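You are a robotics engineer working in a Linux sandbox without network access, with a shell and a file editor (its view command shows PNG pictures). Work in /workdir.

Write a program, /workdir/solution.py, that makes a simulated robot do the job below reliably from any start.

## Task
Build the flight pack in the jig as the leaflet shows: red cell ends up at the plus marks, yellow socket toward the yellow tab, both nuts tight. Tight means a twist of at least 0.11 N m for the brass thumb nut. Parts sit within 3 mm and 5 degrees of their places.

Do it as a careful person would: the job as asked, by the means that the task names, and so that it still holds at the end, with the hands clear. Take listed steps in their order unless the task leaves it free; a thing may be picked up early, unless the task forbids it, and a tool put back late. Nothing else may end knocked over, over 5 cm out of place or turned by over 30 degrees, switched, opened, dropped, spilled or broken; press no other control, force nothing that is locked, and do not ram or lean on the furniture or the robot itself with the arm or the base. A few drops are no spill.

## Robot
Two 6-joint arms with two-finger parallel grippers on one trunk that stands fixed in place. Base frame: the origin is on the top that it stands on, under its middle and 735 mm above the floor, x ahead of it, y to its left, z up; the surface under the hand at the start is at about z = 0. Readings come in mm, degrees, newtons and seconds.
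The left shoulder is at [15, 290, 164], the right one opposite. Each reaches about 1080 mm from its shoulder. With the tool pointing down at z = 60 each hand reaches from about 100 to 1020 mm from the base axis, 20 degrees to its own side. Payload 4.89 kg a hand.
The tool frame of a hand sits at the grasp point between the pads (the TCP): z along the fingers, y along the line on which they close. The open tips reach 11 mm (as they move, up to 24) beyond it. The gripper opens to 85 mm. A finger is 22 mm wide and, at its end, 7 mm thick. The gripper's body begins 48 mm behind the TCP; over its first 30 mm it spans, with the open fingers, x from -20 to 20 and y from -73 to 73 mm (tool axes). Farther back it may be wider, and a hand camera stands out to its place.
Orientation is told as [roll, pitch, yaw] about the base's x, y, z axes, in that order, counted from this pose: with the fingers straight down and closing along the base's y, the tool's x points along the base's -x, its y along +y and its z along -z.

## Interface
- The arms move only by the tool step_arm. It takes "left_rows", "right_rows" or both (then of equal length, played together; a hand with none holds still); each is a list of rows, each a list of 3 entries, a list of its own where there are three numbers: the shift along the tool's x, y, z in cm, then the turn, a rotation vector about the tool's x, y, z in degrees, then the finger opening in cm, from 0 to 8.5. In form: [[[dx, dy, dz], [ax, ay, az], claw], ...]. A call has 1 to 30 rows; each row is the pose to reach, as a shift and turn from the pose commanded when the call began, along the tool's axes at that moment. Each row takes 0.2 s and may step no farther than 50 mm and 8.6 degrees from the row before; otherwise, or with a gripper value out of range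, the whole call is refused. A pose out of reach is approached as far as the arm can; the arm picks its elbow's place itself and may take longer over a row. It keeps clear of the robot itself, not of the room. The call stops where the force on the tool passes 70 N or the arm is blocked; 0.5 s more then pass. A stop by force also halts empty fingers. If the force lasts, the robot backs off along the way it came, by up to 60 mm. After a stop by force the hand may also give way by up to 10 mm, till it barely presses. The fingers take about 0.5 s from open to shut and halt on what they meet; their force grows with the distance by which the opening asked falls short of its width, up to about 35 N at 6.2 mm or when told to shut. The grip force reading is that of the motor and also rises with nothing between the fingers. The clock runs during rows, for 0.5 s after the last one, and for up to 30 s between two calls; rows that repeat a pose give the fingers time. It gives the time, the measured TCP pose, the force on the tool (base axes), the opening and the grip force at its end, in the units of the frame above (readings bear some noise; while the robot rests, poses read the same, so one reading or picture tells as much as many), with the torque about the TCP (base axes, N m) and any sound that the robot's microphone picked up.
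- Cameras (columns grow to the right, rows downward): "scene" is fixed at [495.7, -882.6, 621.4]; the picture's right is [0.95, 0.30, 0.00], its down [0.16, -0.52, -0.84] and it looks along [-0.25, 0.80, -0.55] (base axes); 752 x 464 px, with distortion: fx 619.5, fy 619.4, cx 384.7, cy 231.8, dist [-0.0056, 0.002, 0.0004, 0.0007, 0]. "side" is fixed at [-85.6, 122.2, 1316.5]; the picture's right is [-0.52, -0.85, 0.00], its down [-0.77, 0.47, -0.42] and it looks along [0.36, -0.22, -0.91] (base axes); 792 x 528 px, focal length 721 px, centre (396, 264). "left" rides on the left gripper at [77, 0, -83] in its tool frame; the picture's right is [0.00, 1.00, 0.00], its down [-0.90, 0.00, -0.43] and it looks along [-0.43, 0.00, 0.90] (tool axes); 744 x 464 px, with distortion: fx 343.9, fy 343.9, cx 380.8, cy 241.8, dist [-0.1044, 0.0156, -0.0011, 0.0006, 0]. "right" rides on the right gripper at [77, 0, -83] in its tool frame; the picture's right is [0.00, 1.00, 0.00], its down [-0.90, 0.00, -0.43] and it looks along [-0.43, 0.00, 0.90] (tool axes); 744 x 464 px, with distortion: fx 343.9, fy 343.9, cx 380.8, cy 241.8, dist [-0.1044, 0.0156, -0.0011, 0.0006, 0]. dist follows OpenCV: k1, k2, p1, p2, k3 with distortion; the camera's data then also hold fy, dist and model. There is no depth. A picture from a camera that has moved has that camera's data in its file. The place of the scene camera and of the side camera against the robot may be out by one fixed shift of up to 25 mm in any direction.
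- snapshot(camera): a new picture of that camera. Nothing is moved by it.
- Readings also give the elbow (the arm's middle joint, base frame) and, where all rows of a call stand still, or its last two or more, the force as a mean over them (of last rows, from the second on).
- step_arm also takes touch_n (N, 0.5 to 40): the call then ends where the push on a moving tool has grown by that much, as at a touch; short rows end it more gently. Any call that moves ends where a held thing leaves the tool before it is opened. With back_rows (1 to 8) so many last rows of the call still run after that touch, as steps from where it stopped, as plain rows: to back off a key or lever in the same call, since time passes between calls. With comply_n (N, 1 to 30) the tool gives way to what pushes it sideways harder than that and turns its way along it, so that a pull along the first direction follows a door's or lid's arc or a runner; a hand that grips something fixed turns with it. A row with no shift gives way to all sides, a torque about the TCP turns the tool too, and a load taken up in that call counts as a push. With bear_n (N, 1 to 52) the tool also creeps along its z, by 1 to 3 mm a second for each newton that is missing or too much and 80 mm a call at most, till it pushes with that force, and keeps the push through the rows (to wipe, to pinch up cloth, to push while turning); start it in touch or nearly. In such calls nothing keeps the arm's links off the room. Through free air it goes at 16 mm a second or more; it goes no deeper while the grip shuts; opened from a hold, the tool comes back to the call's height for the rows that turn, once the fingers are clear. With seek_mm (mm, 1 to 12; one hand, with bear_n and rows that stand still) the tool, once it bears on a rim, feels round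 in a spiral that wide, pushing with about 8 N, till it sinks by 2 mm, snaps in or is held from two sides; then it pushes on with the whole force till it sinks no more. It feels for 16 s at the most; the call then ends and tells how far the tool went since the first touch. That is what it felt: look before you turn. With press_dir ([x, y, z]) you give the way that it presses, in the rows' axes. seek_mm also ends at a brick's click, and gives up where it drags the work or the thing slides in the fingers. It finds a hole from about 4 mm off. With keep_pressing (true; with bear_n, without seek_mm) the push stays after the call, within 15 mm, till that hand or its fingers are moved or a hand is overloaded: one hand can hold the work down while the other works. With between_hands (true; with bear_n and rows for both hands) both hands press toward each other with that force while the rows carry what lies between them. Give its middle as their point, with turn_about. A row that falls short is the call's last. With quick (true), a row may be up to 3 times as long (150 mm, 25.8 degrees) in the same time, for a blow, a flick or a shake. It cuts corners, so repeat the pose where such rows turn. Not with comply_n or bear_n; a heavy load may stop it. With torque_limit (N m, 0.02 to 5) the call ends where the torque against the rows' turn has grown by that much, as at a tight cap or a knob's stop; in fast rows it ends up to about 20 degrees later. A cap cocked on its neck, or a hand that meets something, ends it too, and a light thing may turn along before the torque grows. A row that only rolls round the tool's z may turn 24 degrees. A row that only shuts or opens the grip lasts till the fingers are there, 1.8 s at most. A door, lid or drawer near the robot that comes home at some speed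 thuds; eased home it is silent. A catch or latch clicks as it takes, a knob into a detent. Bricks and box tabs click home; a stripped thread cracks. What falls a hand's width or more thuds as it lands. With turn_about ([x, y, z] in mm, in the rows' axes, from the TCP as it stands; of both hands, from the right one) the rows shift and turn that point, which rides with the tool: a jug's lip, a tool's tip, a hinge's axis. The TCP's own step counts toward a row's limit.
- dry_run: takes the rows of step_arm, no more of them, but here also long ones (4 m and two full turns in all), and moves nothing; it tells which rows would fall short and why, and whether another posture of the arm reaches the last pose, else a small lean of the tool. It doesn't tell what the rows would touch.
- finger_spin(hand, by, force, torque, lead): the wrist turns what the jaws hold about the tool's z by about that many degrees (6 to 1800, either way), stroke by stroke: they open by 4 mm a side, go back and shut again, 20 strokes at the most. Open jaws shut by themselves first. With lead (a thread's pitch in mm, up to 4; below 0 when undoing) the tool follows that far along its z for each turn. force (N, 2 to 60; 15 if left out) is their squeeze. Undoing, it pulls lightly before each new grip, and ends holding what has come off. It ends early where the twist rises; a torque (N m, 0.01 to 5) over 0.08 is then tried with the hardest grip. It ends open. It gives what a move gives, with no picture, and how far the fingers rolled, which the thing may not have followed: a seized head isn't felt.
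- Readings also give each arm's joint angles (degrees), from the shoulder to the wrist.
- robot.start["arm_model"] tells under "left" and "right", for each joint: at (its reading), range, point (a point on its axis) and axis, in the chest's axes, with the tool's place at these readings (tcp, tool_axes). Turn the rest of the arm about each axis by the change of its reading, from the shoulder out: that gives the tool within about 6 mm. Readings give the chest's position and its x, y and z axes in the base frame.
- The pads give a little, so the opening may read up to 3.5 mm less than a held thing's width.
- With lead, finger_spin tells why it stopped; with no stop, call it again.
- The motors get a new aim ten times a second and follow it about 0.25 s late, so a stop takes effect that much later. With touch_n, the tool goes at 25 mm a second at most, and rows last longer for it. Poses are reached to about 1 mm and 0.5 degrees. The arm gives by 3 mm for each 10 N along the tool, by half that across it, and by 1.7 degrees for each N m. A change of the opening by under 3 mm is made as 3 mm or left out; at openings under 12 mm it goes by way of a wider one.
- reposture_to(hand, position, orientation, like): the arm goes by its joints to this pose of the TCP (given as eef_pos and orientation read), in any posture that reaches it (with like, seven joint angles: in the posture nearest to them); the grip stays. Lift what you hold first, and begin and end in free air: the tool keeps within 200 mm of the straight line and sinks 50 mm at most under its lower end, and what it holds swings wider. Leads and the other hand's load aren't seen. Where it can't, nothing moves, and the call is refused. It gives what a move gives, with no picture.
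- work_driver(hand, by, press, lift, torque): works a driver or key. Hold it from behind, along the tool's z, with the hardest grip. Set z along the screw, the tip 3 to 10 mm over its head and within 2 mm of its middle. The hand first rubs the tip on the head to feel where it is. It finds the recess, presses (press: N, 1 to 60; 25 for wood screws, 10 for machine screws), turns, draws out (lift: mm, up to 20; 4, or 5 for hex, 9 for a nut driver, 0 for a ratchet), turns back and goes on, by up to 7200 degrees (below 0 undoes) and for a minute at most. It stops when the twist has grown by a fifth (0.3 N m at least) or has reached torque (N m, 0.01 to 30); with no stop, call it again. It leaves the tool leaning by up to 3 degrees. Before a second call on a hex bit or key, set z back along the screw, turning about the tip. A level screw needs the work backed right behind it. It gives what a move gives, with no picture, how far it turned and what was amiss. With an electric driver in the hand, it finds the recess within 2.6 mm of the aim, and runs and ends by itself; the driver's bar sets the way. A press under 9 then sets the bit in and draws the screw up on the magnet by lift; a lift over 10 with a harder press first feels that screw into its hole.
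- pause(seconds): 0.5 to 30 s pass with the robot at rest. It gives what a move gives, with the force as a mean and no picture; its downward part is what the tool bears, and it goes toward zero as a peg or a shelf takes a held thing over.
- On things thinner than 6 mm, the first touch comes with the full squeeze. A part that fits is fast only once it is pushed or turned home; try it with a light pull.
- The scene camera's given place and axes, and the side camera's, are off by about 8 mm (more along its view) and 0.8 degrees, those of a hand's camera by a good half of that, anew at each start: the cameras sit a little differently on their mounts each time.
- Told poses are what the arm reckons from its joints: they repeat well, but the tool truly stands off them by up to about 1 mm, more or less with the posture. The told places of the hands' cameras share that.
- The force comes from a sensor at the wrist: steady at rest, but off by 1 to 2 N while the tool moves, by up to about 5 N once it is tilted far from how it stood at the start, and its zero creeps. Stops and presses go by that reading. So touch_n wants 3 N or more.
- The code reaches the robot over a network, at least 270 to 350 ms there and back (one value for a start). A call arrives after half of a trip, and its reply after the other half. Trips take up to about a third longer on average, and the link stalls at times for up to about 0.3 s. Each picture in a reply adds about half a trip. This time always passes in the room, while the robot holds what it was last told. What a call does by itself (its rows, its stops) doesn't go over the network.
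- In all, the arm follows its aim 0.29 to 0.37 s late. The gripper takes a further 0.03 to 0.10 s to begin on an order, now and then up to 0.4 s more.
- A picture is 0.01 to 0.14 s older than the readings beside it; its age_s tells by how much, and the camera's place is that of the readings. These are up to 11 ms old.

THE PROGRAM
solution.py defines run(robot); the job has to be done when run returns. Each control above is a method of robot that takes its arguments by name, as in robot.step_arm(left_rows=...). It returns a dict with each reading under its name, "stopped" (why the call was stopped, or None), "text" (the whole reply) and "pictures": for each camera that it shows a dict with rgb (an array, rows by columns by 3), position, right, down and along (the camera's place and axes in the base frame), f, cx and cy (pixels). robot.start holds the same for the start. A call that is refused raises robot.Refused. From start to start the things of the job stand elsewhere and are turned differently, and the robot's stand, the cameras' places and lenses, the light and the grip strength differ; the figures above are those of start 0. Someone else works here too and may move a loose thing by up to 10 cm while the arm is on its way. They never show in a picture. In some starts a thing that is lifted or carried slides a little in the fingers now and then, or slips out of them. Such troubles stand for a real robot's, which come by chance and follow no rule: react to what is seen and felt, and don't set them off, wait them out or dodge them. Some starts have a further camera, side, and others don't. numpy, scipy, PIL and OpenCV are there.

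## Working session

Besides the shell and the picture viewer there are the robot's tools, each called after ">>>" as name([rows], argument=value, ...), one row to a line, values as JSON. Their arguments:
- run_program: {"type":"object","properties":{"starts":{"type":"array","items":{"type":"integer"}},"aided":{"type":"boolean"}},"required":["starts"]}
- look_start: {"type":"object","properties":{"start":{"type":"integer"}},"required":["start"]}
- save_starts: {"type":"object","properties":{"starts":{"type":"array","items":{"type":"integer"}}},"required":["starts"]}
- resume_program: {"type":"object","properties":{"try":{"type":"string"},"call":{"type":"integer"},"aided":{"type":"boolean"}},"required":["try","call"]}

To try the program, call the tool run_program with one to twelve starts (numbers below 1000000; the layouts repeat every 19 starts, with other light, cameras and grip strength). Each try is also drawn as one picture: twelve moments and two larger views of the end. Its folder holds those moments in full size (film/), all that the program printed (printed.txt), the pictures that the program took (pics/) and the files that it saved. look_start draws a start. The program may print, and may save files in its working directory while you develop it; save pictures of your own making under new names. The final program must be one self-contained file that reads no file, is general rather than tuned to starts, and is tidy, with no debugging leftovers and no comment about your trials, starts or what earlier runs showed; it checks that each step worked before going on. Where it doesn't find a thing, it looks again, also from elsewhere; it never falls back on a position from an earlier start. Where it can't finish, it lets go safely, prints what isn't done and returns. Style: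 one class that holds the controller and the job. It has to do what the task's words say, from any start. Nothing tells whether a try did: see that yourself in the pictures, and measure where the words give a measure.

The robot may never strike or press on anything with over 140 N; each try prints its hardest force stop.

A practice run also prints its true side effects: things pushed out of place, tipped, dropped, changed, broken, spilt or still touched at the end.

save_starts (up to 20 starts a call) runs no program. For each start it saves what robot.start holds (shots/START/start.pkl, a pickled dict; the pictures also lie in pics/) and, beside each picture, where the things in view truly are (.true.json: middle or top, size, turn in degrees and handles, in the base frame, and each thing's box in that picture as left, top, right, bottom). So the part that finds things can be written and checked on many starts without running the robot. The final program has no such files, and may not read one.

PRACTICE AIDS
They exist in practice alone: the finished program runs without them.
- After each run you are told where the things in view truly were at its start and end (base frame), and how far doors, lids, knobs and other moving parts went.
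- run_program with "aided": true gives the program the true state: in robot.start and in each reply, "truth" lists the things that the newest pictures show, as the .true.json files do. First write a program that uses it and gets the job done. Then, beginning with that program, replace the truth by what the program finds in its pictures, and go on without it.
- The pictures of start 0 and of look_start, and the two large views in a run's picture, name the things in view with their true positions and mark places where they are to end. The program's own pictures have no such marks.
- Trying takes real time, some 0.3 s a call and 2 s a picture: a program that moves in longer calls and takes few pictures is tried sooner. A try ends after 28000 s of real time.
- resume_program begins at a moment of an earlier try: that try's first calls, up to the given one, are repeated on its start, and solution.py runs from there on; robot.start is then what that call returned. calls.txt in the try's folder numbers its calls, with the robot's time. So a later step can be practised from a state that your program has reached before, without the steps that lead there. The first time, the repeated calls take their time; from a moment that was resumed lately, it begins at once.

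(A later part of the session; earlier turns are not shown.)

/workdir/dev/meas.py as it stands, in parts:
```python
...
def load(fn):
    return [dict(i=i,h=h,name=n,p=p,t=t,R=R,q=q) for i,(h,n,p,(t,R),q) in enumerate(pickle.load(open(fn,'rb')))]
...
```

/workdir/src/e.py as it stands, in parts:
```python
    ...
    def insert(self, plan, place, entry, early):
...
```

```bash
cd /workdir && cat dev/common.py dev/tail.py dev/mk.sh dev/off.py dev/sh.py; cat v/layouts.txt | head -80; cat runs/012_start0/printed.txt | cut -c1-220 | head -120
```

```text
import pickle, traceback
np.set_printoptions(precision=2,suppress=True,linewidth=200)
SHOTS=[]
def _note(s,*a):
    if a[0] not in ('score','identify'): print(getattr(s,'calls',0),*[round(float(x),2) if isinstance(x,float) else x for x in a])
def _show(s,tag,v,kind,pose,share,d):
    _note(s,tag,kind,'#%d'%len(SHOTS),float(share),d)
    SHOTS.append(dict(tag=tag,kind=kind,pose=pose,share=share,view=(v.hand,v.tool,v.opening,v.lens,cv2.imencode('.png',v.image.round().astype(np.uint8))[1]),mount=s.mount[v.hand],things=[(t.kind,t.pose,t.fitted) for t in s.things]))
PackBuilder.note=_note; PackBuilder.show=_show
class Counted:
    def __init__(s,r): s.r=r; s.start=r.start; s.Refused=r.Refused; s.n=0
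    def __getattr__(s,k):
        def f(**a):
            s.n+=1; s.b.calls=s.n; return getattr(s.r,k)(**a)
        return f
def _tighten(s,hand):
    for i in range(6):
        s.state=s.robot.finger_spin(hand=hand,by=1800,force=15,torque=0.16,lead=0.8); print({k:v for k,v in s.state.items() if k not in s.robot.start and k!='truth'}, s.state['stopped'], s.state['text'][-300:]); s.aim[hand]=s.tool(hand)
        print(s.tool(hand)[:3,3], s.state[hand+'_opening'], s.state[hand+'_joint angles'])
        if s.state['stopped']: break
PackBuilder.tighten=_tighten
def run(robot):
    r=Counted(robot); b=r.b=PackBuilder(r)
    try:
        b.survey()
        for st in STEPS:
            print('==',st[0]); b.assemble(*st)
    except Exception: traceback.print_exc()
    pickle.dump(SHOTS,open('shots.pkl','wb'))
cd /workdir; cat src/?.py dev/common.py dev/${1:-tail}.py > solution.py; python3 -c "import ast;ast.parse(open('solution.py').read())"; wc -l solution.py; date
import sys,pickle,time,glob;sys.path.insert(0,'dev')
exec(''.join(open(f).read() for f in sorted(glob.glob('src/?.py'))))
from show import mont
np.set_printoptions(precision=2,suppress=True,linewidth=160)
LOG=[]
PackBuilder.note=lambda s,*a: LOG.append(' '.join(str(round(float(x),2) if isinstance(x,float) else x) for x in a))
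def mk(h,tool,opening,lens,im,mount):
    v=SimpleNamespace(hand=h,tool=tool,opening=opening,lens=lens,image=im.astype(np.float32)); set_mount(v,mount); return v
def builder(fn):
    d=pickle.load(open(fn,'rb')); b=PackBuilder(SimpleNamespace(start=pickle.load(open('shots/0/start.pkl','rb'))))
    b.mount=d['mount']; b.table=d['table']; b.jig=thing('jig',d['jig'],True); b.things.append(b.jig)
    return b,b.paint([mk(*v,b.mount[v[0]]) for v in d['views']]),d['truth']
def overlay(v,items,zoom=1,size=None,others=()):
    uv=np.concatenate([project(v,carry(p,outline(v,k,p,others)[0])) for k,p in items]); im=(255*(v.image/255)**.75).astype(np.uint8)
    if size is None or not len(uv): M=np.array([[1.,0,0],[0,1,0]]); size=size or im.shape[1::-1]; zoom=1
    else:
        c=(uv.min(0)+uv.max(0))/2; zoom=zoom or min(5,.8*min(np.array(size)/(np.ptp(uv,axis=0)+1))); M=np.array([[zoom,0,size[0]/2-zoom*c[0]],[0,zoom,size[1]/2-zoom*c[1]]])
    im=cv2.warpAffine(im,M,size,flags=cv2.INTER_CUBIC)
    for u in uv: cv2.circle(im,tuple(np.round(M@[*u,1]).astype(int)),1 if zoom>1.5 else 0,(255,0,255),-1)
    return im
NAME={'carrier':'carrier','board':'board','cover':'cover','plus':'lithium','minus':'lithium','nut':'nut','leaflet':'leaflet','stand':'stand'}
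MID={'carrier':(5.5,0,49),'board':(0,0,8),'cover':(0,0,38),'plus':(0,0,35),'minus':(0,0,35),'nut':(0,0,9),'leaflet':(96,0,133),'stand':(0,0,12)}
def compare(things,truth):
    o=[]
    for t in things:
        if t.kind not in NAME: continue
        c=carry(t.pose,MID[t.kind]); T=[x for x in truth if NAME[t.kind] in x['name']]
        if not T: o.append(t.kind+'?'); continue
        x=min(T,key=lambda x:norm(x['centre']-c)); e=norm(x['centre']-c); dy=(yaw_of(t.pose)-x['yaw']-(90 if t.kind=='leaflet' else 0)+180)%360-180
        if t.kind=='stand': dy=(dy+90)%180-90
        o.append(f"{t.kind[:4]}:{e:.0f}"+(f"/{dy:.0f}" if t.kind not in('plus','minus','nut') else '')+('!POL' if t.kind in CELLS and (x['tilt']==180)!=(t.kind=='minus') else ''))
    return ' '.join(o)
exec(open('dev/off.py').read())
def shots(run):
    S=pickle.load(open(glob.glob(f'runs/{run}*/shots.pkl')[0],'rb'))
    for s in S:
        h,tool,op,lens,png=s['view']; s['v']=mk(h,tool,op,lens,cv2.imdecode(png,1),s['mount']); s['T']=[thing(*t) for t in s['things']]
    return S
if __name__=='__main__' and len(sys.argv)>2 and sys.argv[0].endswith('sh.py'):
    S=shots(sys.argv[1]); ims=[]
    for i in map(int,sys.argv[2:]):
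        s=S[i]; im=overlay(s['v'],[(s['kind'],s['pose'])],0,(440,400)); cv2.putText(im,f"{i} {s['tag']} {s['share']:.2f}",(5,16),0,.55,(0,255,255),2); ims.append(im)
    mont(ims,min(4,len(ims)),'v/a.png')
== 0 [550.9, 107.4, 287.9] [0.0, 0.0, -0.1] [581.5, -498.3, 313.6] [0.0, 0.0, -0.1] [0.1, -0.0, 164.0] [ 495.7 -882.6  621.4] [ -85.6  122.2 1316.5]
    black cell carrier     [288.0, -265.0, 49.0] [121.0, 55.0, 98.0] 127.0 0
    green contact board    [149.0, -167.0, 8.0] [100.0, 46.0, 16.0] 29.0 0
    orange pack cover      [431.0, -348.0, 38.0] [110.0, 55.0, 75.0] -137.0 0
    green lithium cell     [151.0, 109.0, 35.0] [21.0, 21.0, 70.0] 49.0 0
    green lithium cell     [290.0, 135.0, 40.0] [21.0, 21.0, 70.0] -40.0 180
    green lithium cell     [344.0, 160.0, 40.0] [21.0, 21.0, 70.0] 89.0 0
    green lithium cell     [290.0, 83.0, 40.0] [21.0, 21.0, 70.0] 60.0 180
    green lithium cell     [419.0, 198.0, 35.0] [21.0, 21.0, 70.0] -68.0 0
    green lithium cell     [350.0, 83.0, 40.0] [21.0, 21.0, 70.0] 160.0 180
    brass thumb nut        [91.0, -58.0, 9.0] [18.0, 18.0, 18.0] -19.0 0
    brass thumb nut        [204.0, -83.0, 9.0] [18.0, 18.0, 18.0] 125.0 0
    leaflet                [623.0, -3.0, 133.0] [420.0, 193.0, 265.0] -82.0 0
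    blue cell stand        [320.0, 135.0, 12.0] [150.0, 100.0, 23.0] -90.0 0
== 1 [545.6, 130.4, 250.3] [0.0, 0.0, 0.0] [520.1, -419.5, 339.2] [-0.1, 0.0, 0.0] [0.0, -0.1, 164.1] [ 389.2 -836.   622.9] [-105.   -83.9 1399.7]
    black cell carrier     [137.0, -144.0, 49.0] [121.0, 55.0, 98.0] -170.0 0
    green contact board    [455.0, -191.0, 8.0] [100.0, 46.0, 16.0] 135.0 0
    orange pack cover      [390.0, -352.0, 38.0] [110.0, 55.0, 75.0] 61.0 0
    green lithium cell     [348.0, 289.0, 35.0] [21.0, 21.0, 70.0] 43.0 0
    green lithium cell     [255.0, 123.0, 40.0] [21.0, 21.0, 70.0] -42.0 180
    green lithium cell     [470.0, 106.0, 35.0] [21.0, 21.0, 70.0] -76.0 0
    green lithium cell     [253.0, 71.0, 40.0] [21.0, 21.0, 70.0] 58.0 180
    green lithium cell     [324.0, 231.0, 10.0] [21.0, 21.0, 70.0] 177.0 90
    green lithium cell     [313.0, 69.0, 40.0] [21.0, 21.0, 70.0] 158.0 180
    brass thumb nut        [261.0, -88.0, 9.0] [18.0, 18.0, 18.0] -151.0 0
    brass thumb nut        [189.0, -36.0, 9.0] [18.0, 18.0, 18.0] -123.0 0
    leaflet                [639.0, -102.0, 133.0] [420.0, 193.0, 265.0] -94.0 0
    blue cell stand        [285.0, 122.0, 12.0] [150.0, 100.0, 23.0] -92.0 0
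== 2 [564.8, 376.0, 335.9] [-0.1, 0.0, -0.1] [577.6, -196.5, 314.1] [0.0, 0.0, -0.1] [0.1, 0.1, 164.0] [  28.7  -49.2 1016.4] [ 546.6 -227.2 1348.3]
    black cell carrier     [253.0, -118.0, 49.0] [121.0, 55.0, 98.0] 7.0 0
    green contact board    [227.0, -223.0, 8.0] [100.0, 46.0, 16.0] 70.0 0
    orange pack cover      [548.0, -292.0, 38.0] [110.0, 55.0, 75.0] 173.0 0
    green lithium cell     [221.0, 408.0, 35.0] [21.0, 21.0, 70.0] 132.0 0
    green lithium cell     [217.0, 292.0, 40.0] [21.0, 21.0, 70.0] -50.0 180
    green lithium cell     [276.0, 281.0, 40.0] [21.0, 21.0, 70.0] 0.0 0
    green lithium cell     [207.0, 241.0, 40.0] [21.0, 21.0, 70.0] 50.0 180
    green lithium cell     [473.0, 413.0, 35.0] [21.0, 21.0, 70.0] -58.0 0
    green lithium cell     [267.0, 230.0, 40.0] [21.0, 21.0, 70.0] 150.0 180
    brass thumb nut        [276.0, 36.0, 9.0] [18.0, 18.0, 18.0] 171.0 0
    brass thumb nut        [320.0, -49.0, 9.0] [18.0, 18.0, 18.0] 70.0 0
    leaflet                [609.0, 157.0, 133.0] [420.0, 193.0, 265.0] -87.0 0
== 3 [639.5, 102.5, 250.0] [0.0, 0.0, 0.0] [621.5, -429.8, 329.9] [0.0, 0.0, 0.0] [0.1, 0.1, 164.0] [ 258.  -834.2  708.9] [ 96.2 -55.  998.6]
    black cell carrier     [227.0, -222.0, 49.0] [121.0, 55.0, 98.0] -61.0 0
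    green contact board    [426.0, -455.0, 8.0] [100.0, 46.0, 16.0] -142.0 0
    orange pack cover      [358.0, -276.0, 38.0] [110.0, 55.0, 75.0] 22.0 0
    green lithium cell     [174.0, 155.0, 35.0] [21.0, 21.0, 70.0] 172.0 0
    green lithium cell     [304.0, 101.0, 40.0] [21.0, 21.0, 70.0] -62.0 180
    green lithium cell     [360.0, 79.0, 40.0] [21.0, 21.0, 70.0] -12.0 0
    green lithium cell     [285.0, 53.0, 40.0] [21.0, 21.0, 70.0] 38.0 180
    green lithium cell     [544.0, 119.0, 35.0] [21.0, 21.0, 70.0] 135.0 0
    green lithium cell     [340.0, 31.0, 40.0] [21.0, 21.0, 70.0] 138.0 180
    brass thumb nut        [214.0, -25.0, 9.0] [18.0, 18.0, 18.0] 3.0 0
    brass thumb nut        [164.0, 15.0, 9.0] [18.0, 18.0, 18.0] -101.0 0
    leaflet                [628.0, -153.0, 133.0] [420.0, 193.0, 265.0] -92.0 0
    blue cell stand        [332.0, 90.0, 12.0] [150.0, 100.0, 23.0] -112.0 0
== 4 [575.0, 308.0, 317.8] [0.0, 0.0, 0.0] [587.2, -321.5, 270.4] [0.0, 0.0, -0.2] [-0.0, -0.1, 164.0] [ 239.6 -796.1  615. ] [  37.6   27.5 1082.1]
    black cell carrier     [108.0, -136.0, 49.0] [121.0, 55.0, 98.0] -88.0 0
    green contact board    [292.0, -225.0, 8.0] [100.0, 46.0, 16.0] 132.0 0
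    orange pack cover      [469.0, -186.0, 38.0] [110.0, 55.0, 75.0] 135.0 0
    green lithium cell     [426.0, 334.0, 35.0] [21.0, 21.0, 70.0] 106.0 0
    green lithium cell     [270.0, 183.0, 40.0] [21.0, 21.0, 70.0] -25.0 180
    green lithium cell     [524.0, 139.0, 35.0] [21.0, 21.0, 70.0] -49.0 0
    green lithium cell     [284.0, 133.0, 40.0] [21.0, 21.0, 70.0] 75.0 180
    green lithium cell     [403.0, 239.0, 35.0] [21.0, 21.0, 70.0] -155.0 0
    green lithium cell     [342.0, 148.0, 40.0] [21.0, 21.0, 70.0] 175.0 180
    brass thumb nut        [215.0, 38.0, 9.0] [18.0, 18.0, 18.0] 98.0 0
    brass thumb nut        [247.0, -107.0, 9.0] [18.0, 18.0, 18.0] -56.0 0
    leaflet                [675.0, -12.0, 133.0] [420.0, 193.0, 265.0] -88.0 0
    blue cell stand        [299.0, 191.0, 12.0] [150.0, 100.0, 23.0] -75.0 0
== 5 [494.7, 371.4, 310.6] [0.0, 0.0, 0.0] [558.4, -51.4, 247.3] [0.0, 0.0, -0.1] [0.2, 0.2, 164.1] [ 261.3 -658.8  667.1] [ 136.2   93.7 1087.8]
    black cell carrier     [123.0, -185.0, 49.0] [121.0, 55.0, 98.0] -167.0 0
    green contact board    [433.0, -153.0, 8.0] [100.0, 46.0, 16.0] -17.0 0
    orange pack cover      [282.0, -183.0, 38.0] [110.0, 55.0, 75.0] -89.0 0
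    green lithium cell     [254.0, 445.0, 35.0] [21.0, 21.0, 70.0] -128.0 0
    green lithium cell     [233.0, 299.0, 40.0] [21.0, 21.0, 70.0] -38.0 180
    green lithium cell     [478.0, 361.0, 35.0] [21.0, 21.0, 70.0] 130.0 0
    green lithium cell     [235.0, 247.0, 40.0] [21.0, 21.0, 70.0] 62.0 180
    green lithium cell     [360.0, 359.0, 35.0] [21.0, 21.0, 70.0] -48.0 0
    green lithium cell     [295.0, 249.0, 40.0] [21.0, 21.0, 70.0] 162.0 180
    brass thumb nut        [195.0, 107.0, 9.0] [18.0, 18.0, 18.0] -155.0 0
22 cal left [  1.08   1.61  -5.87  -0.12  -0.21  -0.5  330.22 -99.89 -90.05] 8 0.64
41 cal right [  -5.47    1.7    -8.62    0.23   -0.     -0.14  330.29 -100.36  -90.01] 9 0.64
== carrier
44 plan carrier right [ 292.07 -269.81    0.  ] lean 0 open 65.0 cost 19.03 2
46 sight carrier #0 0.92 [-0.46 -0.2   0.   -0.    0.   -0.47]
47 feel right 0.2 None [0.0, 0.1, 0.0] [-0.02, 0.01, 0.02] [ 0.23  0.26  0.19 -0.02 -0.12 -0.12]
48 sight carrier #1 0.86 [ 0.28  0.19  0.    0.    0.   -0.06]
49 feel right 0.0 None [0.3, 0.2, -0.3] [-0.03, 0.05, 0.02] [-0.08  0.01  0.   -0.02 -0.13 -0.05]
50 sight carrier #2 0.68 [ 0.31 -0.14  0.   -0.   -0.   -0.09]
50 grip [ 0.3  -0.16  0.   -0.1  -0.1   0.03]
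51 closed 49.2 34.4 [0.3, -0.1, 0.1]
56 held carrier #3 0.89 [ 0.12 -0.08 -0.53 -0.03 -0.24 -0.06]
56 pack jig #4 0.99 [-0.21  0.28  0.   -0.   -0.   -0.04]
57 feel right 0.13 None [-0.1, -0.1, -0.8] [0.02, 0.0, 0.01] [ 0.08  0.43  0.11 -0.14 -0.12  0.26]
58 feel right 3.63 None [-1.5, -1.3, 9.0] [-0.08, 0.08, -0.03] [ 0.11  0.1   3.11 -0.11 -0.01 -0.19]
58 off [ 0.19  0.17  0.63 -0.04 -0.03 -0.21]
59 held carrier #5 0.9 [ 0.08 -0.01 -0.17  0.02 -0.08 -0.01]
62 check carrier #6 0.8 [ 0.31 -0.13  0.12 -0.01  0.01 -0.02]
== plus
64 plan plus left [151.46 109.37  -0.  ] lean 0 open 37.0 cost 13.34 1
66 sight plus #7 0.86 [-0.1  -0.67 -0.    0.   -0.   -0.  ]
67 feel left -0.09 None [-0.5, 0.8, 0.3] [-0.11, -0.08, 0.02] [ 0.32  0.44 -0.04 -0.08  0.08  0.01]
68 sight plus #8 0.93 [ 0.23  0.08 -0.    0.   -0.   -0.  ]
69 feel left 0.1 None [0.0, 0.0, 0.8] [0.02, -0.01, 0.0] [ 0.17  0.11  0.09 -0.07  0.07  0.  ]
70 sight plus #9 0.88 [-0.01 -0.29 -0.    0.   -0.   -0.  ]
70 grip [-0.15 -0.31  0.1  -0.1   0.    0.  ]
71 closed 21.2 34.8 [-0.4, 0.0, 0.7]
75 held plus #10 0.88 [-0.38 -0.2   0.97 -0.05  0.19  0.  ]
75 pack jig #11 0.8 [ 0.09  0.03  0.    0.   -0.    0.01]
75 pack carrier #12 0.7 [ 0.14 -0.1   0.    0.    0.    0.  ]
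76 feel left 0.13 None [0.2, 0.4, -0.6] [-0.06, 0.01, 0.0] [ 0.16 -0.11  0.12  0.05  0.23  0.04]
77 feel left 2.13 None [-1.2, 1.4, 4.4] [0.09, 0.0, 0.03] [0.37 0.08 1.74 0.29 0.31 0.03]
77 off [ 0.08  0.46 -0.87  0.27  0.29  0.05]
78 held plus #13 0.86 [ 0.18 -0.04 -0.19  0.01  0.02 -0.  ]
81 check plus #14 0.9 [-0.06  0.04 -0.52 -0.02 -0.01  0.01]
== plus
82 plan plus left [344.87 159.85   5.  ] lean 0 open 37.0 cost 19.06 1
84 sight plus #15 0.92 [-0.6  -0.52 -0.   -0.   -0.    0.  ]
85 feel left 0.41 None [0.1, 0.0, 0.1] [-0.01, 0.01, 0.0] [ 0.23  0.24  0.29  0.07 -0.04 -0.18]
86 sight plus #16 0.86 [ 0.13 -0.1  -0.    0.   -0.    0.  ]
87 feel left 0.0 None [-0.4, 0.9, 0.7] [-0.13, -0.07, 0.01] [ 0.14  0.15 -0.01  0.08 -0.04 -0.18]
88 sight plus #17 0.79 [-0.16 -0.11 -0.   -0.    0.    0.  ]
88 grip [ 0.17 -0.56 -0.    0.1   0.   -0.2 ]
89 closed 20.8 34.0 [-0.4, 0.4, 0.5]
93 held plus #18 0.86 [-0.05 -0.49  0.56 -0.04  0.29 -0.  ]
93 pack jig #19 0.86 [-0.12  0.16  0.    0.   -0.    0.01]
93 pack carrier #20 0.7 [-0.04 -0.02  0.    0.    0.    0.01]
94 feel left -0.26 None [-0.6, 0.0, 0.1] [0.01, -0.1, 0.01] [ 0.35  0.03 -0.23 -0.21  0.03 -0.07]
95 feel left 2.54 None [-1.1, 0.7, 6.7] [0.1, 0.0, 0.02] [ 0.45 -0.09  2.07 -0.06  0.13 -0.07]
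95 off [ 0.33 -0.35 -0.46 -0.13  0.14 -0.06]
96 held plus #21 0.88 [ 0.22 -0.06 -0.75  0.05 -0.16  0.  ]
99 check plus #22 0.83 [ 0.43  0.07  0.24 -0.07  0.14  0.01]
== plus
100 plan plus left [419.15 198.68  -0.  ] lean 0 open 37.0 cost 18.62 1
102 sight plus #23 0.75 [ 0.06 -0.24 -0.    0.    0.   -0.  ]
103 feel left -0.1 None [0.0, -0.2, 1.3] [0.04, 0.01, 0.0] [-0.15  0.21 -0.11  0.18 -0.05 -0.01]
104 sight plus #24 0.75 [-0.07  0.03 -0.    0.    0.   -0.  ]
105 feel left -0.3 None [-0.3, 0.1, 0.6] [-0.01, -0.05, 0.02] [-0.26  0.27 -0.26  0.18 -0.06 -0.01]
106 sight plus #25 0.74 [-0.23 -0.02 -0.    0.    0.   -0.  ]
106 grip [-0.2  -0.59 -0.3   0.2   0.    0.  ]
107 closed 20.8 33.5 [-0.4, 0.4, 1.1]
111 held plus #26 0.97 [-0.27 -0.46  0.94 -0.1   0.2   0.  ]
111 pack jig #27 0.91 [ 0.19 -0.18  0.    0.    0.    0.  ]
111 pack carrier #28 0.72 [ 0.01  0.22 -0.   -0.    0.   -0.02]
112 feel left 0.37 None [0.1, 0.3, -0.1] [-0.04, 0.0, 0.02] [-0.2  -0.32  0.31  0.28 -0.15 -0.04]
113 feel left 2.16 None [-1.6, 1.6, 5.7] [-0.01, -0.03, 0.01] [ 0.25 -0.53  1.72  0.33 -0.15 -0.06]
113 off [ 0.56 -0.26 -0.84  0.28 -0.15 -0.05]
114 held plus #29 0.87 [ 0.18  0.   -0.14 -0.    0.03 -0.  ]
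117 check plus #30 0.76 [ 0.38 -0.02 -1.11  0.04  0.11  0.  ]
== minus
118 plan minus left [290.48 135.14   5.  ] lean 0 open 37.0 cost 21.45 1
120 sight minus #31 0.86 [-0.39 -0.65  0.   -0.    0.    0.  ]
121 feel left 0.11 None [-0.5, 0.2, 0.5] [-0.02, -0.06, 0.02] [ 0.31  0.36  0.09 -0.05 -0.08  0.02]
122 sight minus #32 0.85 [ 0.12 -0.06  0.   -0.    0.    0.  ]
123 feel left -0.2 None [-0.4, 0.1, 0.1] [-0.03, -0.06, 0.01] [-0.19  0.25 -0.16 -0.04 -0.08 -0.  ]
124 sight minus #33 0.81 [-0.11  0.11  0.   -0.    0.    0.  ]
124 grip [-0.03 -0.09 -0.2   0.    0.1  -0.  ]
125 closed 20.8 34.6 [-0.3, 0.3, 0.1]
129 held minus #34 0.92 [ 0.27 -0.15  0.66 -0.07  0.3   0.  ]
129 pack jig #35 0.79 [ 0.11  0.31  0.    0.   -0.    0.  ]
129 pack carrier #36 0.53 [ 0.14  0.03  0.    0.    0.   -0.01]
130 feel left -0.36 None [-0.3, 0.5, 0.2] [-0.07, -0.04, 0.02] [ 0.53 -0.01 -0.29 -0.08  0.09 -0.17]
131 feel left 1.55 None [-0.4, 1.0, 4.2] [-0.09, 0.07, 0.01] [ 0.47 -0.16  1.28 -0.02  0.23 -0.16]
131 off [ 0.18 -0.3   9.55 -0.07  0.24 -0.16]
132 held minus #37 0.9 [-0.04  0.02  0.24 -0.05  0.14 -0.  ]
135 check minus #38 0.79 [ 0.18  0.13  1.37  0.02 -0.03  0.  ]
== minus
136 plan minus left [290.58  82.85   5.  ] lean 0 open 37.0 cost 21.95 1
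138 sight minus #39 0.81 [-1.05  0.1  -0.   -0.    0.   -0.  ]
139 feel left 0.2 None [-0.4, 0.3, 0.4] [-0.03, -0.06, 0.0] [ 0.12  0.21  0.16  0.12 -0.26 -0.09]
140 sight minus #40 0.81 [ 0.55 -0.18  0.   -0.    0.   -0.  ]
141 feel left 0.0 None [0.1, -0.3, 0.3] [0.06, 0.02, 0.02] [-0.17  0.11 -0.    0.06 -0.19 -0.09]
142 sight minus #41 0.89 [-0.01 -0.12 -0.    0.    0.   -0.  ]
142 grip [-0.15 -0.35 -0.    0.2   0.1  -0.1 ]
143 closed 20.8 34.4 [-0.4, 0.3, 0.4]
147 held minus #42 0.83 [ 0.33 -0.3   0.41 -0.15  0.31  0.  ]
147 pack jig #43 0.8 [-0.15 -0.13  0.    0.   -0.    0.01]
147 pack carrier #44 0.7 [ 0.38  0.    0.   -0.    0.   -0.01]
148 feel left 0.39 None [-0.4, 0.0, 0.5] [0.01, -0.04, 0.01] [-0.07 -0.27  0.32 -0.01  0.04  0.13]
149 feel left 1.69 None [-1.2, 0.3, 5.1] [0.14, -0.05, 0.03] [ 0.02 -0.61  1.43  0.15  0.04  0.13]
149 off [-0.02 -0.54  9.69  0.12  0.04  0.14]
150 held minus #45 0.96 [ 0.09 -0.16 -0.11 -0.04  0.09 -0.  ]
153 check minus #46 0.93 [-0.06  0.15  1.42 -0.13  0.01 -0.  ]
== minus
154 plan minus left [350.24  82.86   5.  ] lean 0 open 37.0 cost 22.71 1
156 sight minus #47 0.84 [ 0.08  0.    0.   -0.    0.    0.  ]
157 feel left 0.3 None [-1.0, -0.1, 1.4] [0.01, -0.14, 0.01] [0.24 0.13 0.25 0.   0.21 0.01]
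158 sight minus #48 0.89 [ 0.03 -0.17 -0.   -0.    0.    0.  ]
159 feel left 0.0 None [-0.4, -0.4, 0.4] [0.06, -0.05, 0.03] [-0.02  0.36 -0.    0.01  0.2  -0.  ]
160 sight minus #49 0.89 [-0.46  0.12 -0.   -0.    0.    0.  ]
160 grip [-0.08 -0.32  0.   -0.1  -0.2   0.  ]
161 closed 20.8 34.6 [-0.2, -0.3, 0.6]
165 held minus #50 0.85 [ 0.25 -0.28  0.1  -0.    0.16  0.  ]
165 pack jig #51 0.91 [-0.13 -0.06  0.    0.   -0.   -0.  ]
165 pack carrier #52 0.67 [ 0.19  0.23 -0.   -0.    0.   -0.02]
166 feel left 0.1 None [-0.7, 0.4, 0.3] [-0.06, -0.1, 0.02] [ 0.08  0.06  0.08 -0.   -0.18  0.04]
167 feel left 1.8 None [-0.6, 0.5, 4.9] [0.06, 0.0, 0.02] [ 0.24 -0.1   1.5   0.04 -0.18  0.04]
167 off [ 0.62 -0.14  9.8  -0.01 -0.2   0.05]
168 held minus #53 0.96 [ 0.11 -0.08 -0.    0.04  0.09 -0.  ]
171 check minus #54 0.84 [ 0.53  0.33  1.04 -0.16  0.   -0.01]
```

```bash
cd /workdir && cat runs/012_start0/printed.txt | cut -c1-260 | tail -n +121; grep -E "^==|nut|carrier" v/layouts.txt | cut -c1-90 | paste - - - - | sed 's/  */ /g' | cut -c1-300; grep -E " 90$" v/layouts.txt
```

```text
== board
174 plan board right [ 148.37 -167.6     0.  ] lean 0 open 29.4 cost 15.87 1
176 sight board #55 0.9 [ 0.53  0.01  0.   -0.   -0.   -0.12]
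177 feel right -0.58 None [0.0, 0.6, 0.4] [-0.09, 0.0, 0.0] [-0.04  0.48 -0.51 -0.19  0.13  0.2 ]
178 sight board #56 0.8 [ 0.26  0.15  0.    0.   -0.    0.09]
179 feel right -0.38 None [0.2, 0.4, 0.2] [-0.06, 0.07, 0.02] [-0.07  0.1  -0.33 -0.13  0.04  0.11]
180 sight board #57 0.67 [ 0.14 -0.2   0.    0.   -0.   -0.02]
180 grip [-0.09 -0.28 -0.36 -0.1  -0.1   0.14]
181 closed 14.0 28.6 [0.0, 0.5, 0.5]
185 held board #58 0.9 [ 0.04 -0.14 -0.26  0.   -0.13 -0.04]
185 pack jig #59 0.98 [ 0.15 -0.36  0.    0.   -0.   -0.05]
185 pack carrier #60 0.8 [ 0.29  0.26  0.   -0.    0.   -0.1 ]
186 feel right 0.44 None [0.3, 0.2, 0.4] [-0.03, 0.07, 0.01] [-0.28  0.2   0.33 -0.21  0.11  0.26]
187 feel right 3.19 None [-0.7, -0.7, 8.5] [-0.03, 0.08, 0.01] [ 0.41  0.41  2.7  -0.14  0.07 -0.11]
187 off [ 0.47  0.43  0.15 -0.13  0.   -0.11]
188 held board #61 0.87 [ 0.07 -0.1  -0.36  0.    0.3  -0.04]
191 check board #62 0.84 [ 0.36  0.2   0.39  0.03 -0.01 -0.05]
== cover
192 plan cover right [ 430.5 -347.6   -0. ] lean 0 open 71.0 cost 15.59 1
194 sight cover #63 0.99 [-0.25 -0.53 -0.   -0.    0.   -0.14]
195 feel right -0.2 None [0.3, 0.2, 0.6] [-0.03, 0.07, 0.0] [-0.26 -0.04 -0.11  0.26 -0.02 -0.09]
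196 sight cover #64 0.98 [ 0.04 -0.32 -0.    0.   -0.    0.01]
197 feel right 0.2 None [0.3, 0.1, 0.4] [-0.01, 0.06, -0.01] [-0.01  0.3   0.18  0.19 -0.07 -0.12]
198 sight cover #65 0.97 [ 0.08  0.13 -0.    0.   -0.    0.03]
198 grip [ 0.32 -0.33  0.2   0.1   0.2  -0.15]
199 closed 54.8 34.1 [-0.3, 0.4, 3.5]
203 held cover #66 0.97 [-0.49 -0.16  0.65 -0.15 -0.32 -0.01]
203 pack jig #67 0.93 [-0.01 -0.03 -0.    0.   -0.    0.01]
203 pack carrier #68 0.53 [ 0.15  0.45  0.   -0.    0.    0.06]
204 feel right -0.34 None [0.3, 0.1, -0.7] [-0.01, 0.06, 0.0] [-0.05 -0.11 -0.28  0.03  0.15 -0.22]
205 feel right 3.45 None [-1.4, -1.5, 9.3] [0.04, 0.0, 0.05] [ 0.38 -0.17  2.8   0.03 -0.06 -0.11]
205 off [ 0.53  0.03  0.45  0.12 -0.05 -0.13]
206 held cover #69 0.97 [ 0.05  0.01 -0.01  0.01  0.01  0.02]
209 check cover #70 0.96 [ 0.35  0.08  0.56  0.    0.08 -0.16]
== nut
210 plan nut right [204.8  -83.05  -0.  ] lean 0 open 33.0 cost 13.74 1
213 sight nut #71 0.94 [-0.31 -0.62  0.    0.   -0.    0.  ]
214 feel right -0.81 None [0.1, 0.1, 0.6] [-0.03, 0.03, 0.01] [ 0.05 -0.01 -0.63 -0.06 -0.17  0.  ]
215 sight nut #72 0.83 [-0.32  0.15  0.   -0.    0.    0.  ]
216 feel right -0.52 None [-0.3, 0.5, 0.4] [-0.05, -0.04, 0.0] [-0.26 -0.21 -0.42 -0.06 -0.19 -0.01]
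217 sight nut #73 0.86 [ 0.11 -0.09  0.   -0.    0.   -0.  ]
217 grip [-0.35 -0.03 -0.51 -0.2   0.1  -0.  ]
218 closed 17.6 29.0 [-0.3, 0.4, 0.5]
222 held nut #74 0.98 [-0.61 -0.11  0.91 -0.01  0.03 -0.  ]
222 pack jig #75 0.8 [ 0.05  0.09 -0.   -0.    0.    0.03]
222 pack carrier #76 0.38 [ 0.29  0.07 -0.   -0.    0.   -0.04]
223 feel right -0.37 None [-0.6, 0.0, 0.0] [0.01, -0.07, -0.01] [ 0.06 -0.35 -0.27 -0.02 -0.11  0.23]
224 feel right 7.29 stopped in row 8 (right hand): the force on the tool changed by as muc [-0.8, 0.2, 0.8] [-0.04, -0.05, -0.01] [ 0.47  0.13  0.    0.04 -0.19  0.24]
224 off [ 0.57  0.14  4.29  0.04 -0.19  0.24]
225 held nut #77 1.0 [-0.15 -0.01 -0.42 -0.01  0.23 -0.  ]
{'left_mean force': [0.11, -0.05, 0.51], 'right_mean force': [-0.08, 0.25, 0.04], 'fingers rolled': 1050.0, 'strokes': 7} None orque: [0.01, 0.03, 0.0]
right_opening: 25.6
right_finger_force: 0.0
right_joint angles: [36.1, 1.1, 0.0, 122.0, 122.1, 90.0, 145.8]
right_elbow: [61.9, -409.9, 589.0]
chest position: [0.1, -0.0, 164.0]
chest axes: [[1.0, 0.0, 0.0], [0.0, 1.0, 0.0], [0.0, 0.0, 1.0]]
fingers rolled: 1050.0
strokes: 7
[330.3 -57.  131.1] 25.6 [36.1, 1.1, 0.0, 122.0, 122.1, 90.0, 145.8]
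{'left_mean force': [0.33, -0.17, 0.53], 'right_mean force': [-0.16, 0.49, 0.17], 'fingers rolled': 910.0, 'strokes': 6} None que: [-0.07, 0.04, -0.01]
right_opening: 25.6
right_finger_force: 0.2
right_joint angles: [36.0, 1.3, 0.0, 122.3, 122.7, 89.8, 155.2]
right_elbow: [64.1, -409.1, 589.0]
chest position: [0.1, -0.0, 164.0]
chest axes: [[1.0, 0.0, 0.0], [0.0, 1.0, 0.0], [0.0, 0.0, 1.0]]
fingers rolled: 910.0
strokes: 6
[331.  -56.9 128.5] 25.6 [36.0, 1.3, 0.0, 122.3, 122.7, 89.8, 155.2]
{'left_mean force': [0.4, -0.15, 0.57], 'right_mean force': [-0.47, 0.33, -0.03], 'fingers rolled': 199.0, 'strokes': 4} the twist at the wrist rose to the torque asked for orce: 0.0
right_joint angles: [35.9, 1.4, 0.0, 122.3, 122.7, 89.7, 20.6]
right_elbow: [64.9, -408.1, 589.1]
chest position: [0.1, -0.0, 164.0]
chest axes: [[1.0, 0.0, 0.0], [0.0, 1.0, 0.0], [0.0, 0.0, 1.0]]
fingers rolled: 199.0
strokes: 4
stopped: the twist at the wrist rose to the torque asked for
[331.1 -56.8 127.9] 26.0 [35.9, 1.4, 0.0, 122.3, 122.7, 89.7, 20.6]
231 check nut #78 0.88 [ 0.07 -0.48  0.03  0.05  0.14  0.  ]
== nut
Traceback (most recent call last):
  File "solution.py", line 997, in run
    print('==',st[0]); b.assemble(*st)
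                       ~~~~~~~~~~^^^^^
  File "solution.py", line 959, in assemble
    plan = self.plan(parts, frame(z=early) @ self.seat(place))
  File "solution.py", line 863, in plan
    raise RuntimeError(f"no hand has room to take the {kind}")
RuntimeError: no hand has room to take the nut
== 0 [550.9, 107.4, 287.9] [0.0, 0.0, -0.1] [581.5, -498.3, 313.6] [0.0, 0.0, -0.1] [0.1, 	 black cell carrier [288.0, -265.0, 49.0] [121.0, 55.0, 98.0] 127.0 0	 brass thumb nut [91.0, -58.0, 9.0] [18.0, 18.0, 18.0] -19.0 0	 brass thumb nut [204.0, -83.0, 9.0] [18.0, 18.0, 18.0] 125.0 0
== 1 [545.6, 130.4, 250.3] [0.0, 0.0, 0.0] [520.1, -419.5, 339.2] [-0.1, 0.0, 0.0] [0.0, -	 black cell carrier [137.0, -144.0, 49.0] [121.0, 55.0, 98.0] -170.0 0	 brass thumb nut [261.0, -88.0, 9.0] [18.0, 18.0, 18.0] -151.0 0	 brass thumb nut [189.0, -36.0, 9.0] [18.0, 18.0, 18.0] -123.0 0
== 2 [564.8, 376.0, 335.9] [-0.1, 0.0, -0.1] [577.6, -196.5, 314.1] [0.0, 0.0, -0.1] [0.1,	 black cell carrier [253.0, -118.0, 49.0] [121.0, 55.0, 98.0] 7.0 0	 brass thumb nut [276.0, 36.0, 9.0] [18.0, 18.0, 18.0] 171.0 0	 brass thumb nut [320.0, -49.0, 9.0] [18.0, 18.0, 18.0] 70.0 0
== 3 [639.5, 102.5, 250.0] [0.0, 0.0, 0.0] [621.5, -429.8, 329.9] [0.0, 0.0, 0.0] [0.1, 0.	 black cell carrier [227.0, -222.0, 49.0] [121.0, 55.0, 98.0] -61.0 0	 brass thumb nut [214.0, -25.0, 9.0] [18.0, 18.0, 18.0] 3.0 0	 brass thumb nut [164.0, 15.0, 9.0] [18.0, 18.0, 18.0] -101.0 0
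== 4 [575.0, 308.0, 317.8] [0.0, 0.0, 0.0] [587.2, -321.5, 270.4] [0.0, 0.0, -0.2] [-0.0, 	 black cell carrier [108.0, -136.0, 49.0] [121.0, 55.0, 98.0] -88.0 0	 brass thumb nut [215.0, 38.0, 9.0] [18.0, 18.0, 18.0] 98.0 0	 brass thumb nut [247.0, -107.0, 9.0] [18.0, 18.0, 18.0] -56.0 0
== 5 [494.7, 371.4, 310.6] [0.0, 0.0, 0.0] [558.4, -51.4, 247.3] [0.0, 0.0, -0.1] [0.2, 0.	 black cell carrier [123.0, -185.0, 49.0] [121.0, 55.0, 98.0] -167.0 0	 brass thumb nut [195.0, 107.0, 9.0] [18.0, 18.0, 18.0] -155.0 0	 brass thumb nut [315.0, 61.0, 9.0] [18.0, 18.0, 18.0] -136.0 0
== 6 [652.5, 336.2, 268.6] [0.0, 0.0, -0.1] [610.6, -301.7, 271.4] [0.0, 0.0, -0.1] [-0.1,	 black cell carrier [105.0, -144.0, 49.0] [121.0, 55.0, 98.0] 103.0 0	 brass thumb nut [261.0, 57.0, 9.0] [18.0, 18.0, 18.0] 155.0 0	 brass thumb nut [302.0, 6.0, 9.0] [18.0, 18.0, 18.0] -111.0 0
== 7 [508.5, 468.8, 261.9] [0.0, -0.1, 0.0] [559.1, -45.3, 263.7] [0.0, 0.0, -0.1] [-0.0, 	 black cell carrier [202.0, 81.0, 49.0] [121.0, 55.0, 98.0] 126.0 0	 brass thumb nut [386.0, 180.0, 9.0] [18.0, 18.0, 18.0] 17.0 0	 brass thumb nut [313.0, 144.0, 9.0] [18.0, 18.0, 18.0] 53.0 0
== 8 [560.6, 34.1, 311.2] [0.0, -0.1, 0.0] [563.3, -523.8, 256.5] [0.0, 0.1, 0.1] [-0.0, 0	 black cell carrier [225.0, -266.0, 49.0] [121.0, 55.0, 98.0] -98.0 0	 brass thumb nut [262.0, -136.0, 9.0] [18.0, 18.0, 18.0] 91.0 0	 brass thumb nut [286.0, -97.0, 9.0] [18.0, 18.0, 18.0] -91.0 0
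== 9 [496.9, 259.5, 348.3] [0.0, 0.1, 0.0] [539.6, -153.3, 272.9] [0.0, 0.0, -0.1] [-0.1, 	 black cell carrier [211.0, -86.0, 49.0] [121.0, 55.0, 98.0] 125.0 0	 brass thumb nut [146.0, 11.0, 9.0] [18.0, 18.0, 18.0] 113.0 0	 brass thumb nut [216.0, 67.0, 9.0] [18.0, 18.0, 18.0] -166.0 0
== 10 [643.5, 161.9, 257.4] [0.0, 0.0, 0.0] [559.2, -309.3, 266.5] [0.0, 0.0, 0.0] [0.1, -	 black cell carrier [207.0, -179.0, 49.0] [121.0, 55.0, 98.0] 23.0 0	 brass thumb nut [315.0, -59.0, 9.0] [18.0, 18.0, 18.0] 86.0 0	 brass thumb nut [218.0, -68.0, 9.0] [18.0, 18.0, 18.0] 74.0 0
== 11 [526.3, 194.2, 309.6] [0.0, 0.0, -0.1] [319.1, -221.6, 261.2] [0.0, 0.0, 0.0] [0.1, 	 black cell carrier [158.0, -301.0, 49.0] [121.0, 55.0, 98.0] 157.0 0	 brass thumb nut [316.0, -76.0, 9.0] [18.0, 18.0, 18.0] -80.0 0	 brass thumb nut [247.0, -15.0, 9.0] [18.0, 18.0, 18.0] -167.0 0
== 12 [623.8, 236.4, 298.5] [0.0, 0.0, -0.1] [518.6, -214.1, 261.5] [0.0, 0.0, 0.0] [0.3, 	 black cell carrier [209.0, -148.0, 49.0] [121.0, 55.0, 98.0] 139.0 0	 brass thumb nut [232.0, 4.0, 9.0] [18.0, 18.0, 18.0] 16.0 0	 brass thumb nut [271.0, -11.0, 9.0] [18.0, 18.0, 18.0] -116.0 0
== 13 [481.0, 289.1, 318.0] [0.0, 0.0, 0.0] [526.7, -192.8, 293.5] [0.0, 0.0, 0.0] [-0.0, 	 black cell carrier [428.0, -64.0, 49.0] [121.0, 55.0, 98.0] -113.0 0	 brass thumb nut [165.0, 81.0, 9.0] [18.0, 18.0, 18.0] -146.0 0	 brass thumb nut [213.0, -103.0, 9.0] [18.0, 18.0, 18.0] 111.0 0
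== 14 [552.3, 377.0, 264.8] [0.0, 0.0, 0.0] [548.8, -116.2, 267.6] [0.1, 0.0, 0.0] [0.0, -	 black cell carrier [334.0, -136.0, 49.0] [121.0, 55.0, 98.0] 102.0 0	 brass thumb nut [242.0, -13.0, 9.0] [18.0, 18.0, 18.0] 70.0 0	 brass thumb nut [276.0, 70.0, 9.0] [18.0, 18.0, 18.0] 86.0 0
== 15 [534.5, 337.0, 255.9] [0.0, 0.0, 0.1] [543.6, -140.2, 333.8] [0.0, 0.0, -0.1] [-0.0,	 black cell carrier [152.0, -18.0, 49.0] [121.0, 55.0, 98.0] -13.0 0	 brass thumb nut [173.0, 50.0, 9.0] [18.0, 18.0, 18.0] 78.0 0	 brass thumb nut [211.0, 72.0, 9.0] [18.0, 18.0, 18.0] 30.0 0
== 16 [564.8, 360.1, 286.6] [-0.1, 0.0, 0.0] [536.4, -164.3, 324.3] [0.1, -0.1, -0.1] [0.0	 black cell carrier [258.0, -175.0, 49.0] [121.0, 55.0, 98.0] -127.0 0	 brass thumb nut [230.0, 47.0, 9.0] [18.0, 18.0, 18.0] -17.0 0	 brass thumb nut [151.0, -77.0, 9.0] [18.0, 18.0, 18.0] 37.0 0
== 17 [553.7, 90.2, 293.4] [0.0, 0.0, 0.0] [529.8, -290.8, 253.7] [0.0, 0.0, 0.0] [-0.2, 0	 black cell carrier [256.0, -215.0, 49.0] [121.0, 55.0, 98.0] -25.0 0	 brass thumb nut [189.0, -100.0, 9.0] [18.0, 18.0, 18.0] 111.0 0	 brass thumb nut [359.0, -207.0, 9.0] [18.0, 18.0, 18.0] 171.0 0
== 18 [666.0, 394.8, 311.9] [0.0, 0.0, 0.0] [530.5, -183.9, 269.8] [0.0, 0.0, 0.0] [-0.0, 	 black cell carrier [525.0, -285.0, 49.0] [121.0, 55.0, 98.0] 3.0 0	 brass thumb nut [187.0, 138.0, 9.0] [18.0, 18.0, 18.0] -94.0 0	 brass thumb nut [291.0, -12.0, 9.0] [18.0, 18.0, 18.0] 2.0 0
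    green lithium cell     [324.0, 231.0, 10.0] [21.0, 21.0, 70.0] 177.0 90
    green lithium cell     [344.0, 279.0, 10.0] [21.0, 21.0, 70.0] -2.0 90
    green lithium cell     [380.0, 276.0, 10.0] [21.0, 21.0, 70.0] -1.0 90
    green lithium cell     [438.0, 231.0, 10.0] [21.0, 21.0, 70.0] -104.0 90
    green lithium cell     [362.0, 267.0, 10.0] [21.0, 21.0, 70.0] 96.0 90
    green lithium cell     [173.0, 208.0, 11.0] [21.0, 21.0, 70.0] 34.0 90
```

View /workdir/start0/pics/000_scene.png

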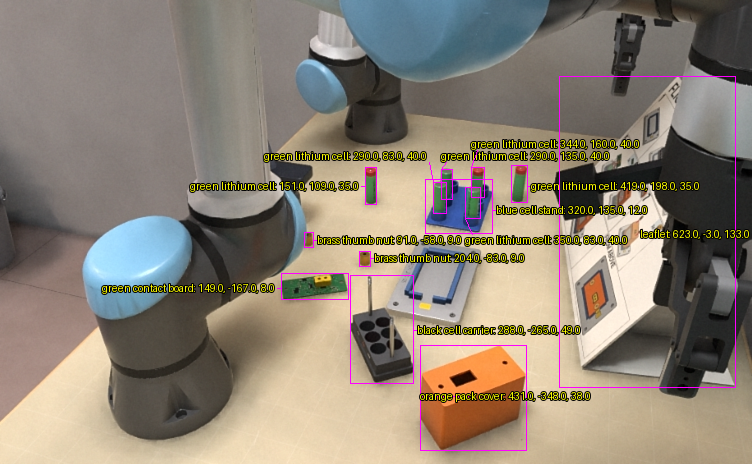

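```bash
cd /workdir && cat dev/show.py; ls shots/ | head -30; ls runs; python3 - <<'E'
import sys,json;sys.path.insert(0,'dev')
from PIL import Image
import glob
ims=[]
for st in (0,2,4,6):
    for cam in ('side',):
        f=glob.glob(f'shots/{st}/pics/*_{cam}.png')
        if not f: continue
        j=json.load(open(f[0][:-4]+'.json')); print(st,{k:j[k] for k in j if k in('position','f')})
        import numpy as np
        P=np.array([20,0,60])-np.array(j['position']); x,y,z=[P@np.array(j[k]) for k in('right','down','along')]
        u,v=j['cx']+j['f']*x/z,j['cy']+j['f']*y/z
        ims.append(Image.open(f[0]).crop((int(u-110),int(v-110),int(u+110),int(v+110))).resize((550,550),Image.LANCZOS))
W=Image.new('RGB',(1100,1100))
for i,im in enumerate(ims): W.paste(im,(i%2*550,i//2*550))
W.save('v/a.png')
E
```

```text
import pickle,sys,cv2,numpy as np
def mont(ims,cols,fn):
    H=max(i.shape[0] for i in ims);W=max(i.shape[1] for i in ims)
    M=np.zeros((H*((len(ims)+cols-1)//cols),W*cols,3),np.uint8)
    for k,i in enumerate(ims): M[(k//cols)*H:(k//cols)*H+i.shape[0],(k%cols)*W:(k%cols)*W+i.shape[1]]=i
    cv2.imwrite(fn,M[:,:,::-1])
0
1
10
11
12
13
14
15
16
17
18
2
3
4
5
6
7
8
9
002_start0
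003_start0
004_start0
005_start0
006_start0
007_start1
007_start11
007_start14
007_start15
007_start2
007_start6
008_start0
008_start11
008_start7
009_start0
009_start1
009_start11
009_start12
009_start14
009_start15
009_start17
009_start18
009_start2
010_start0
011_start0
012_start0
0 {'position': [-85.6, 122.2, 1316.5], 'f': 721.0}
2 {'position': [546.6, -227.2, 1348.3], 'f': 648.5}
4 {'position': [37.6, 27.5, 1082.1], 'f': 426.9}
6 {'position': [-151.4, -129.4, 1395.6], 'f': 631.7}
```

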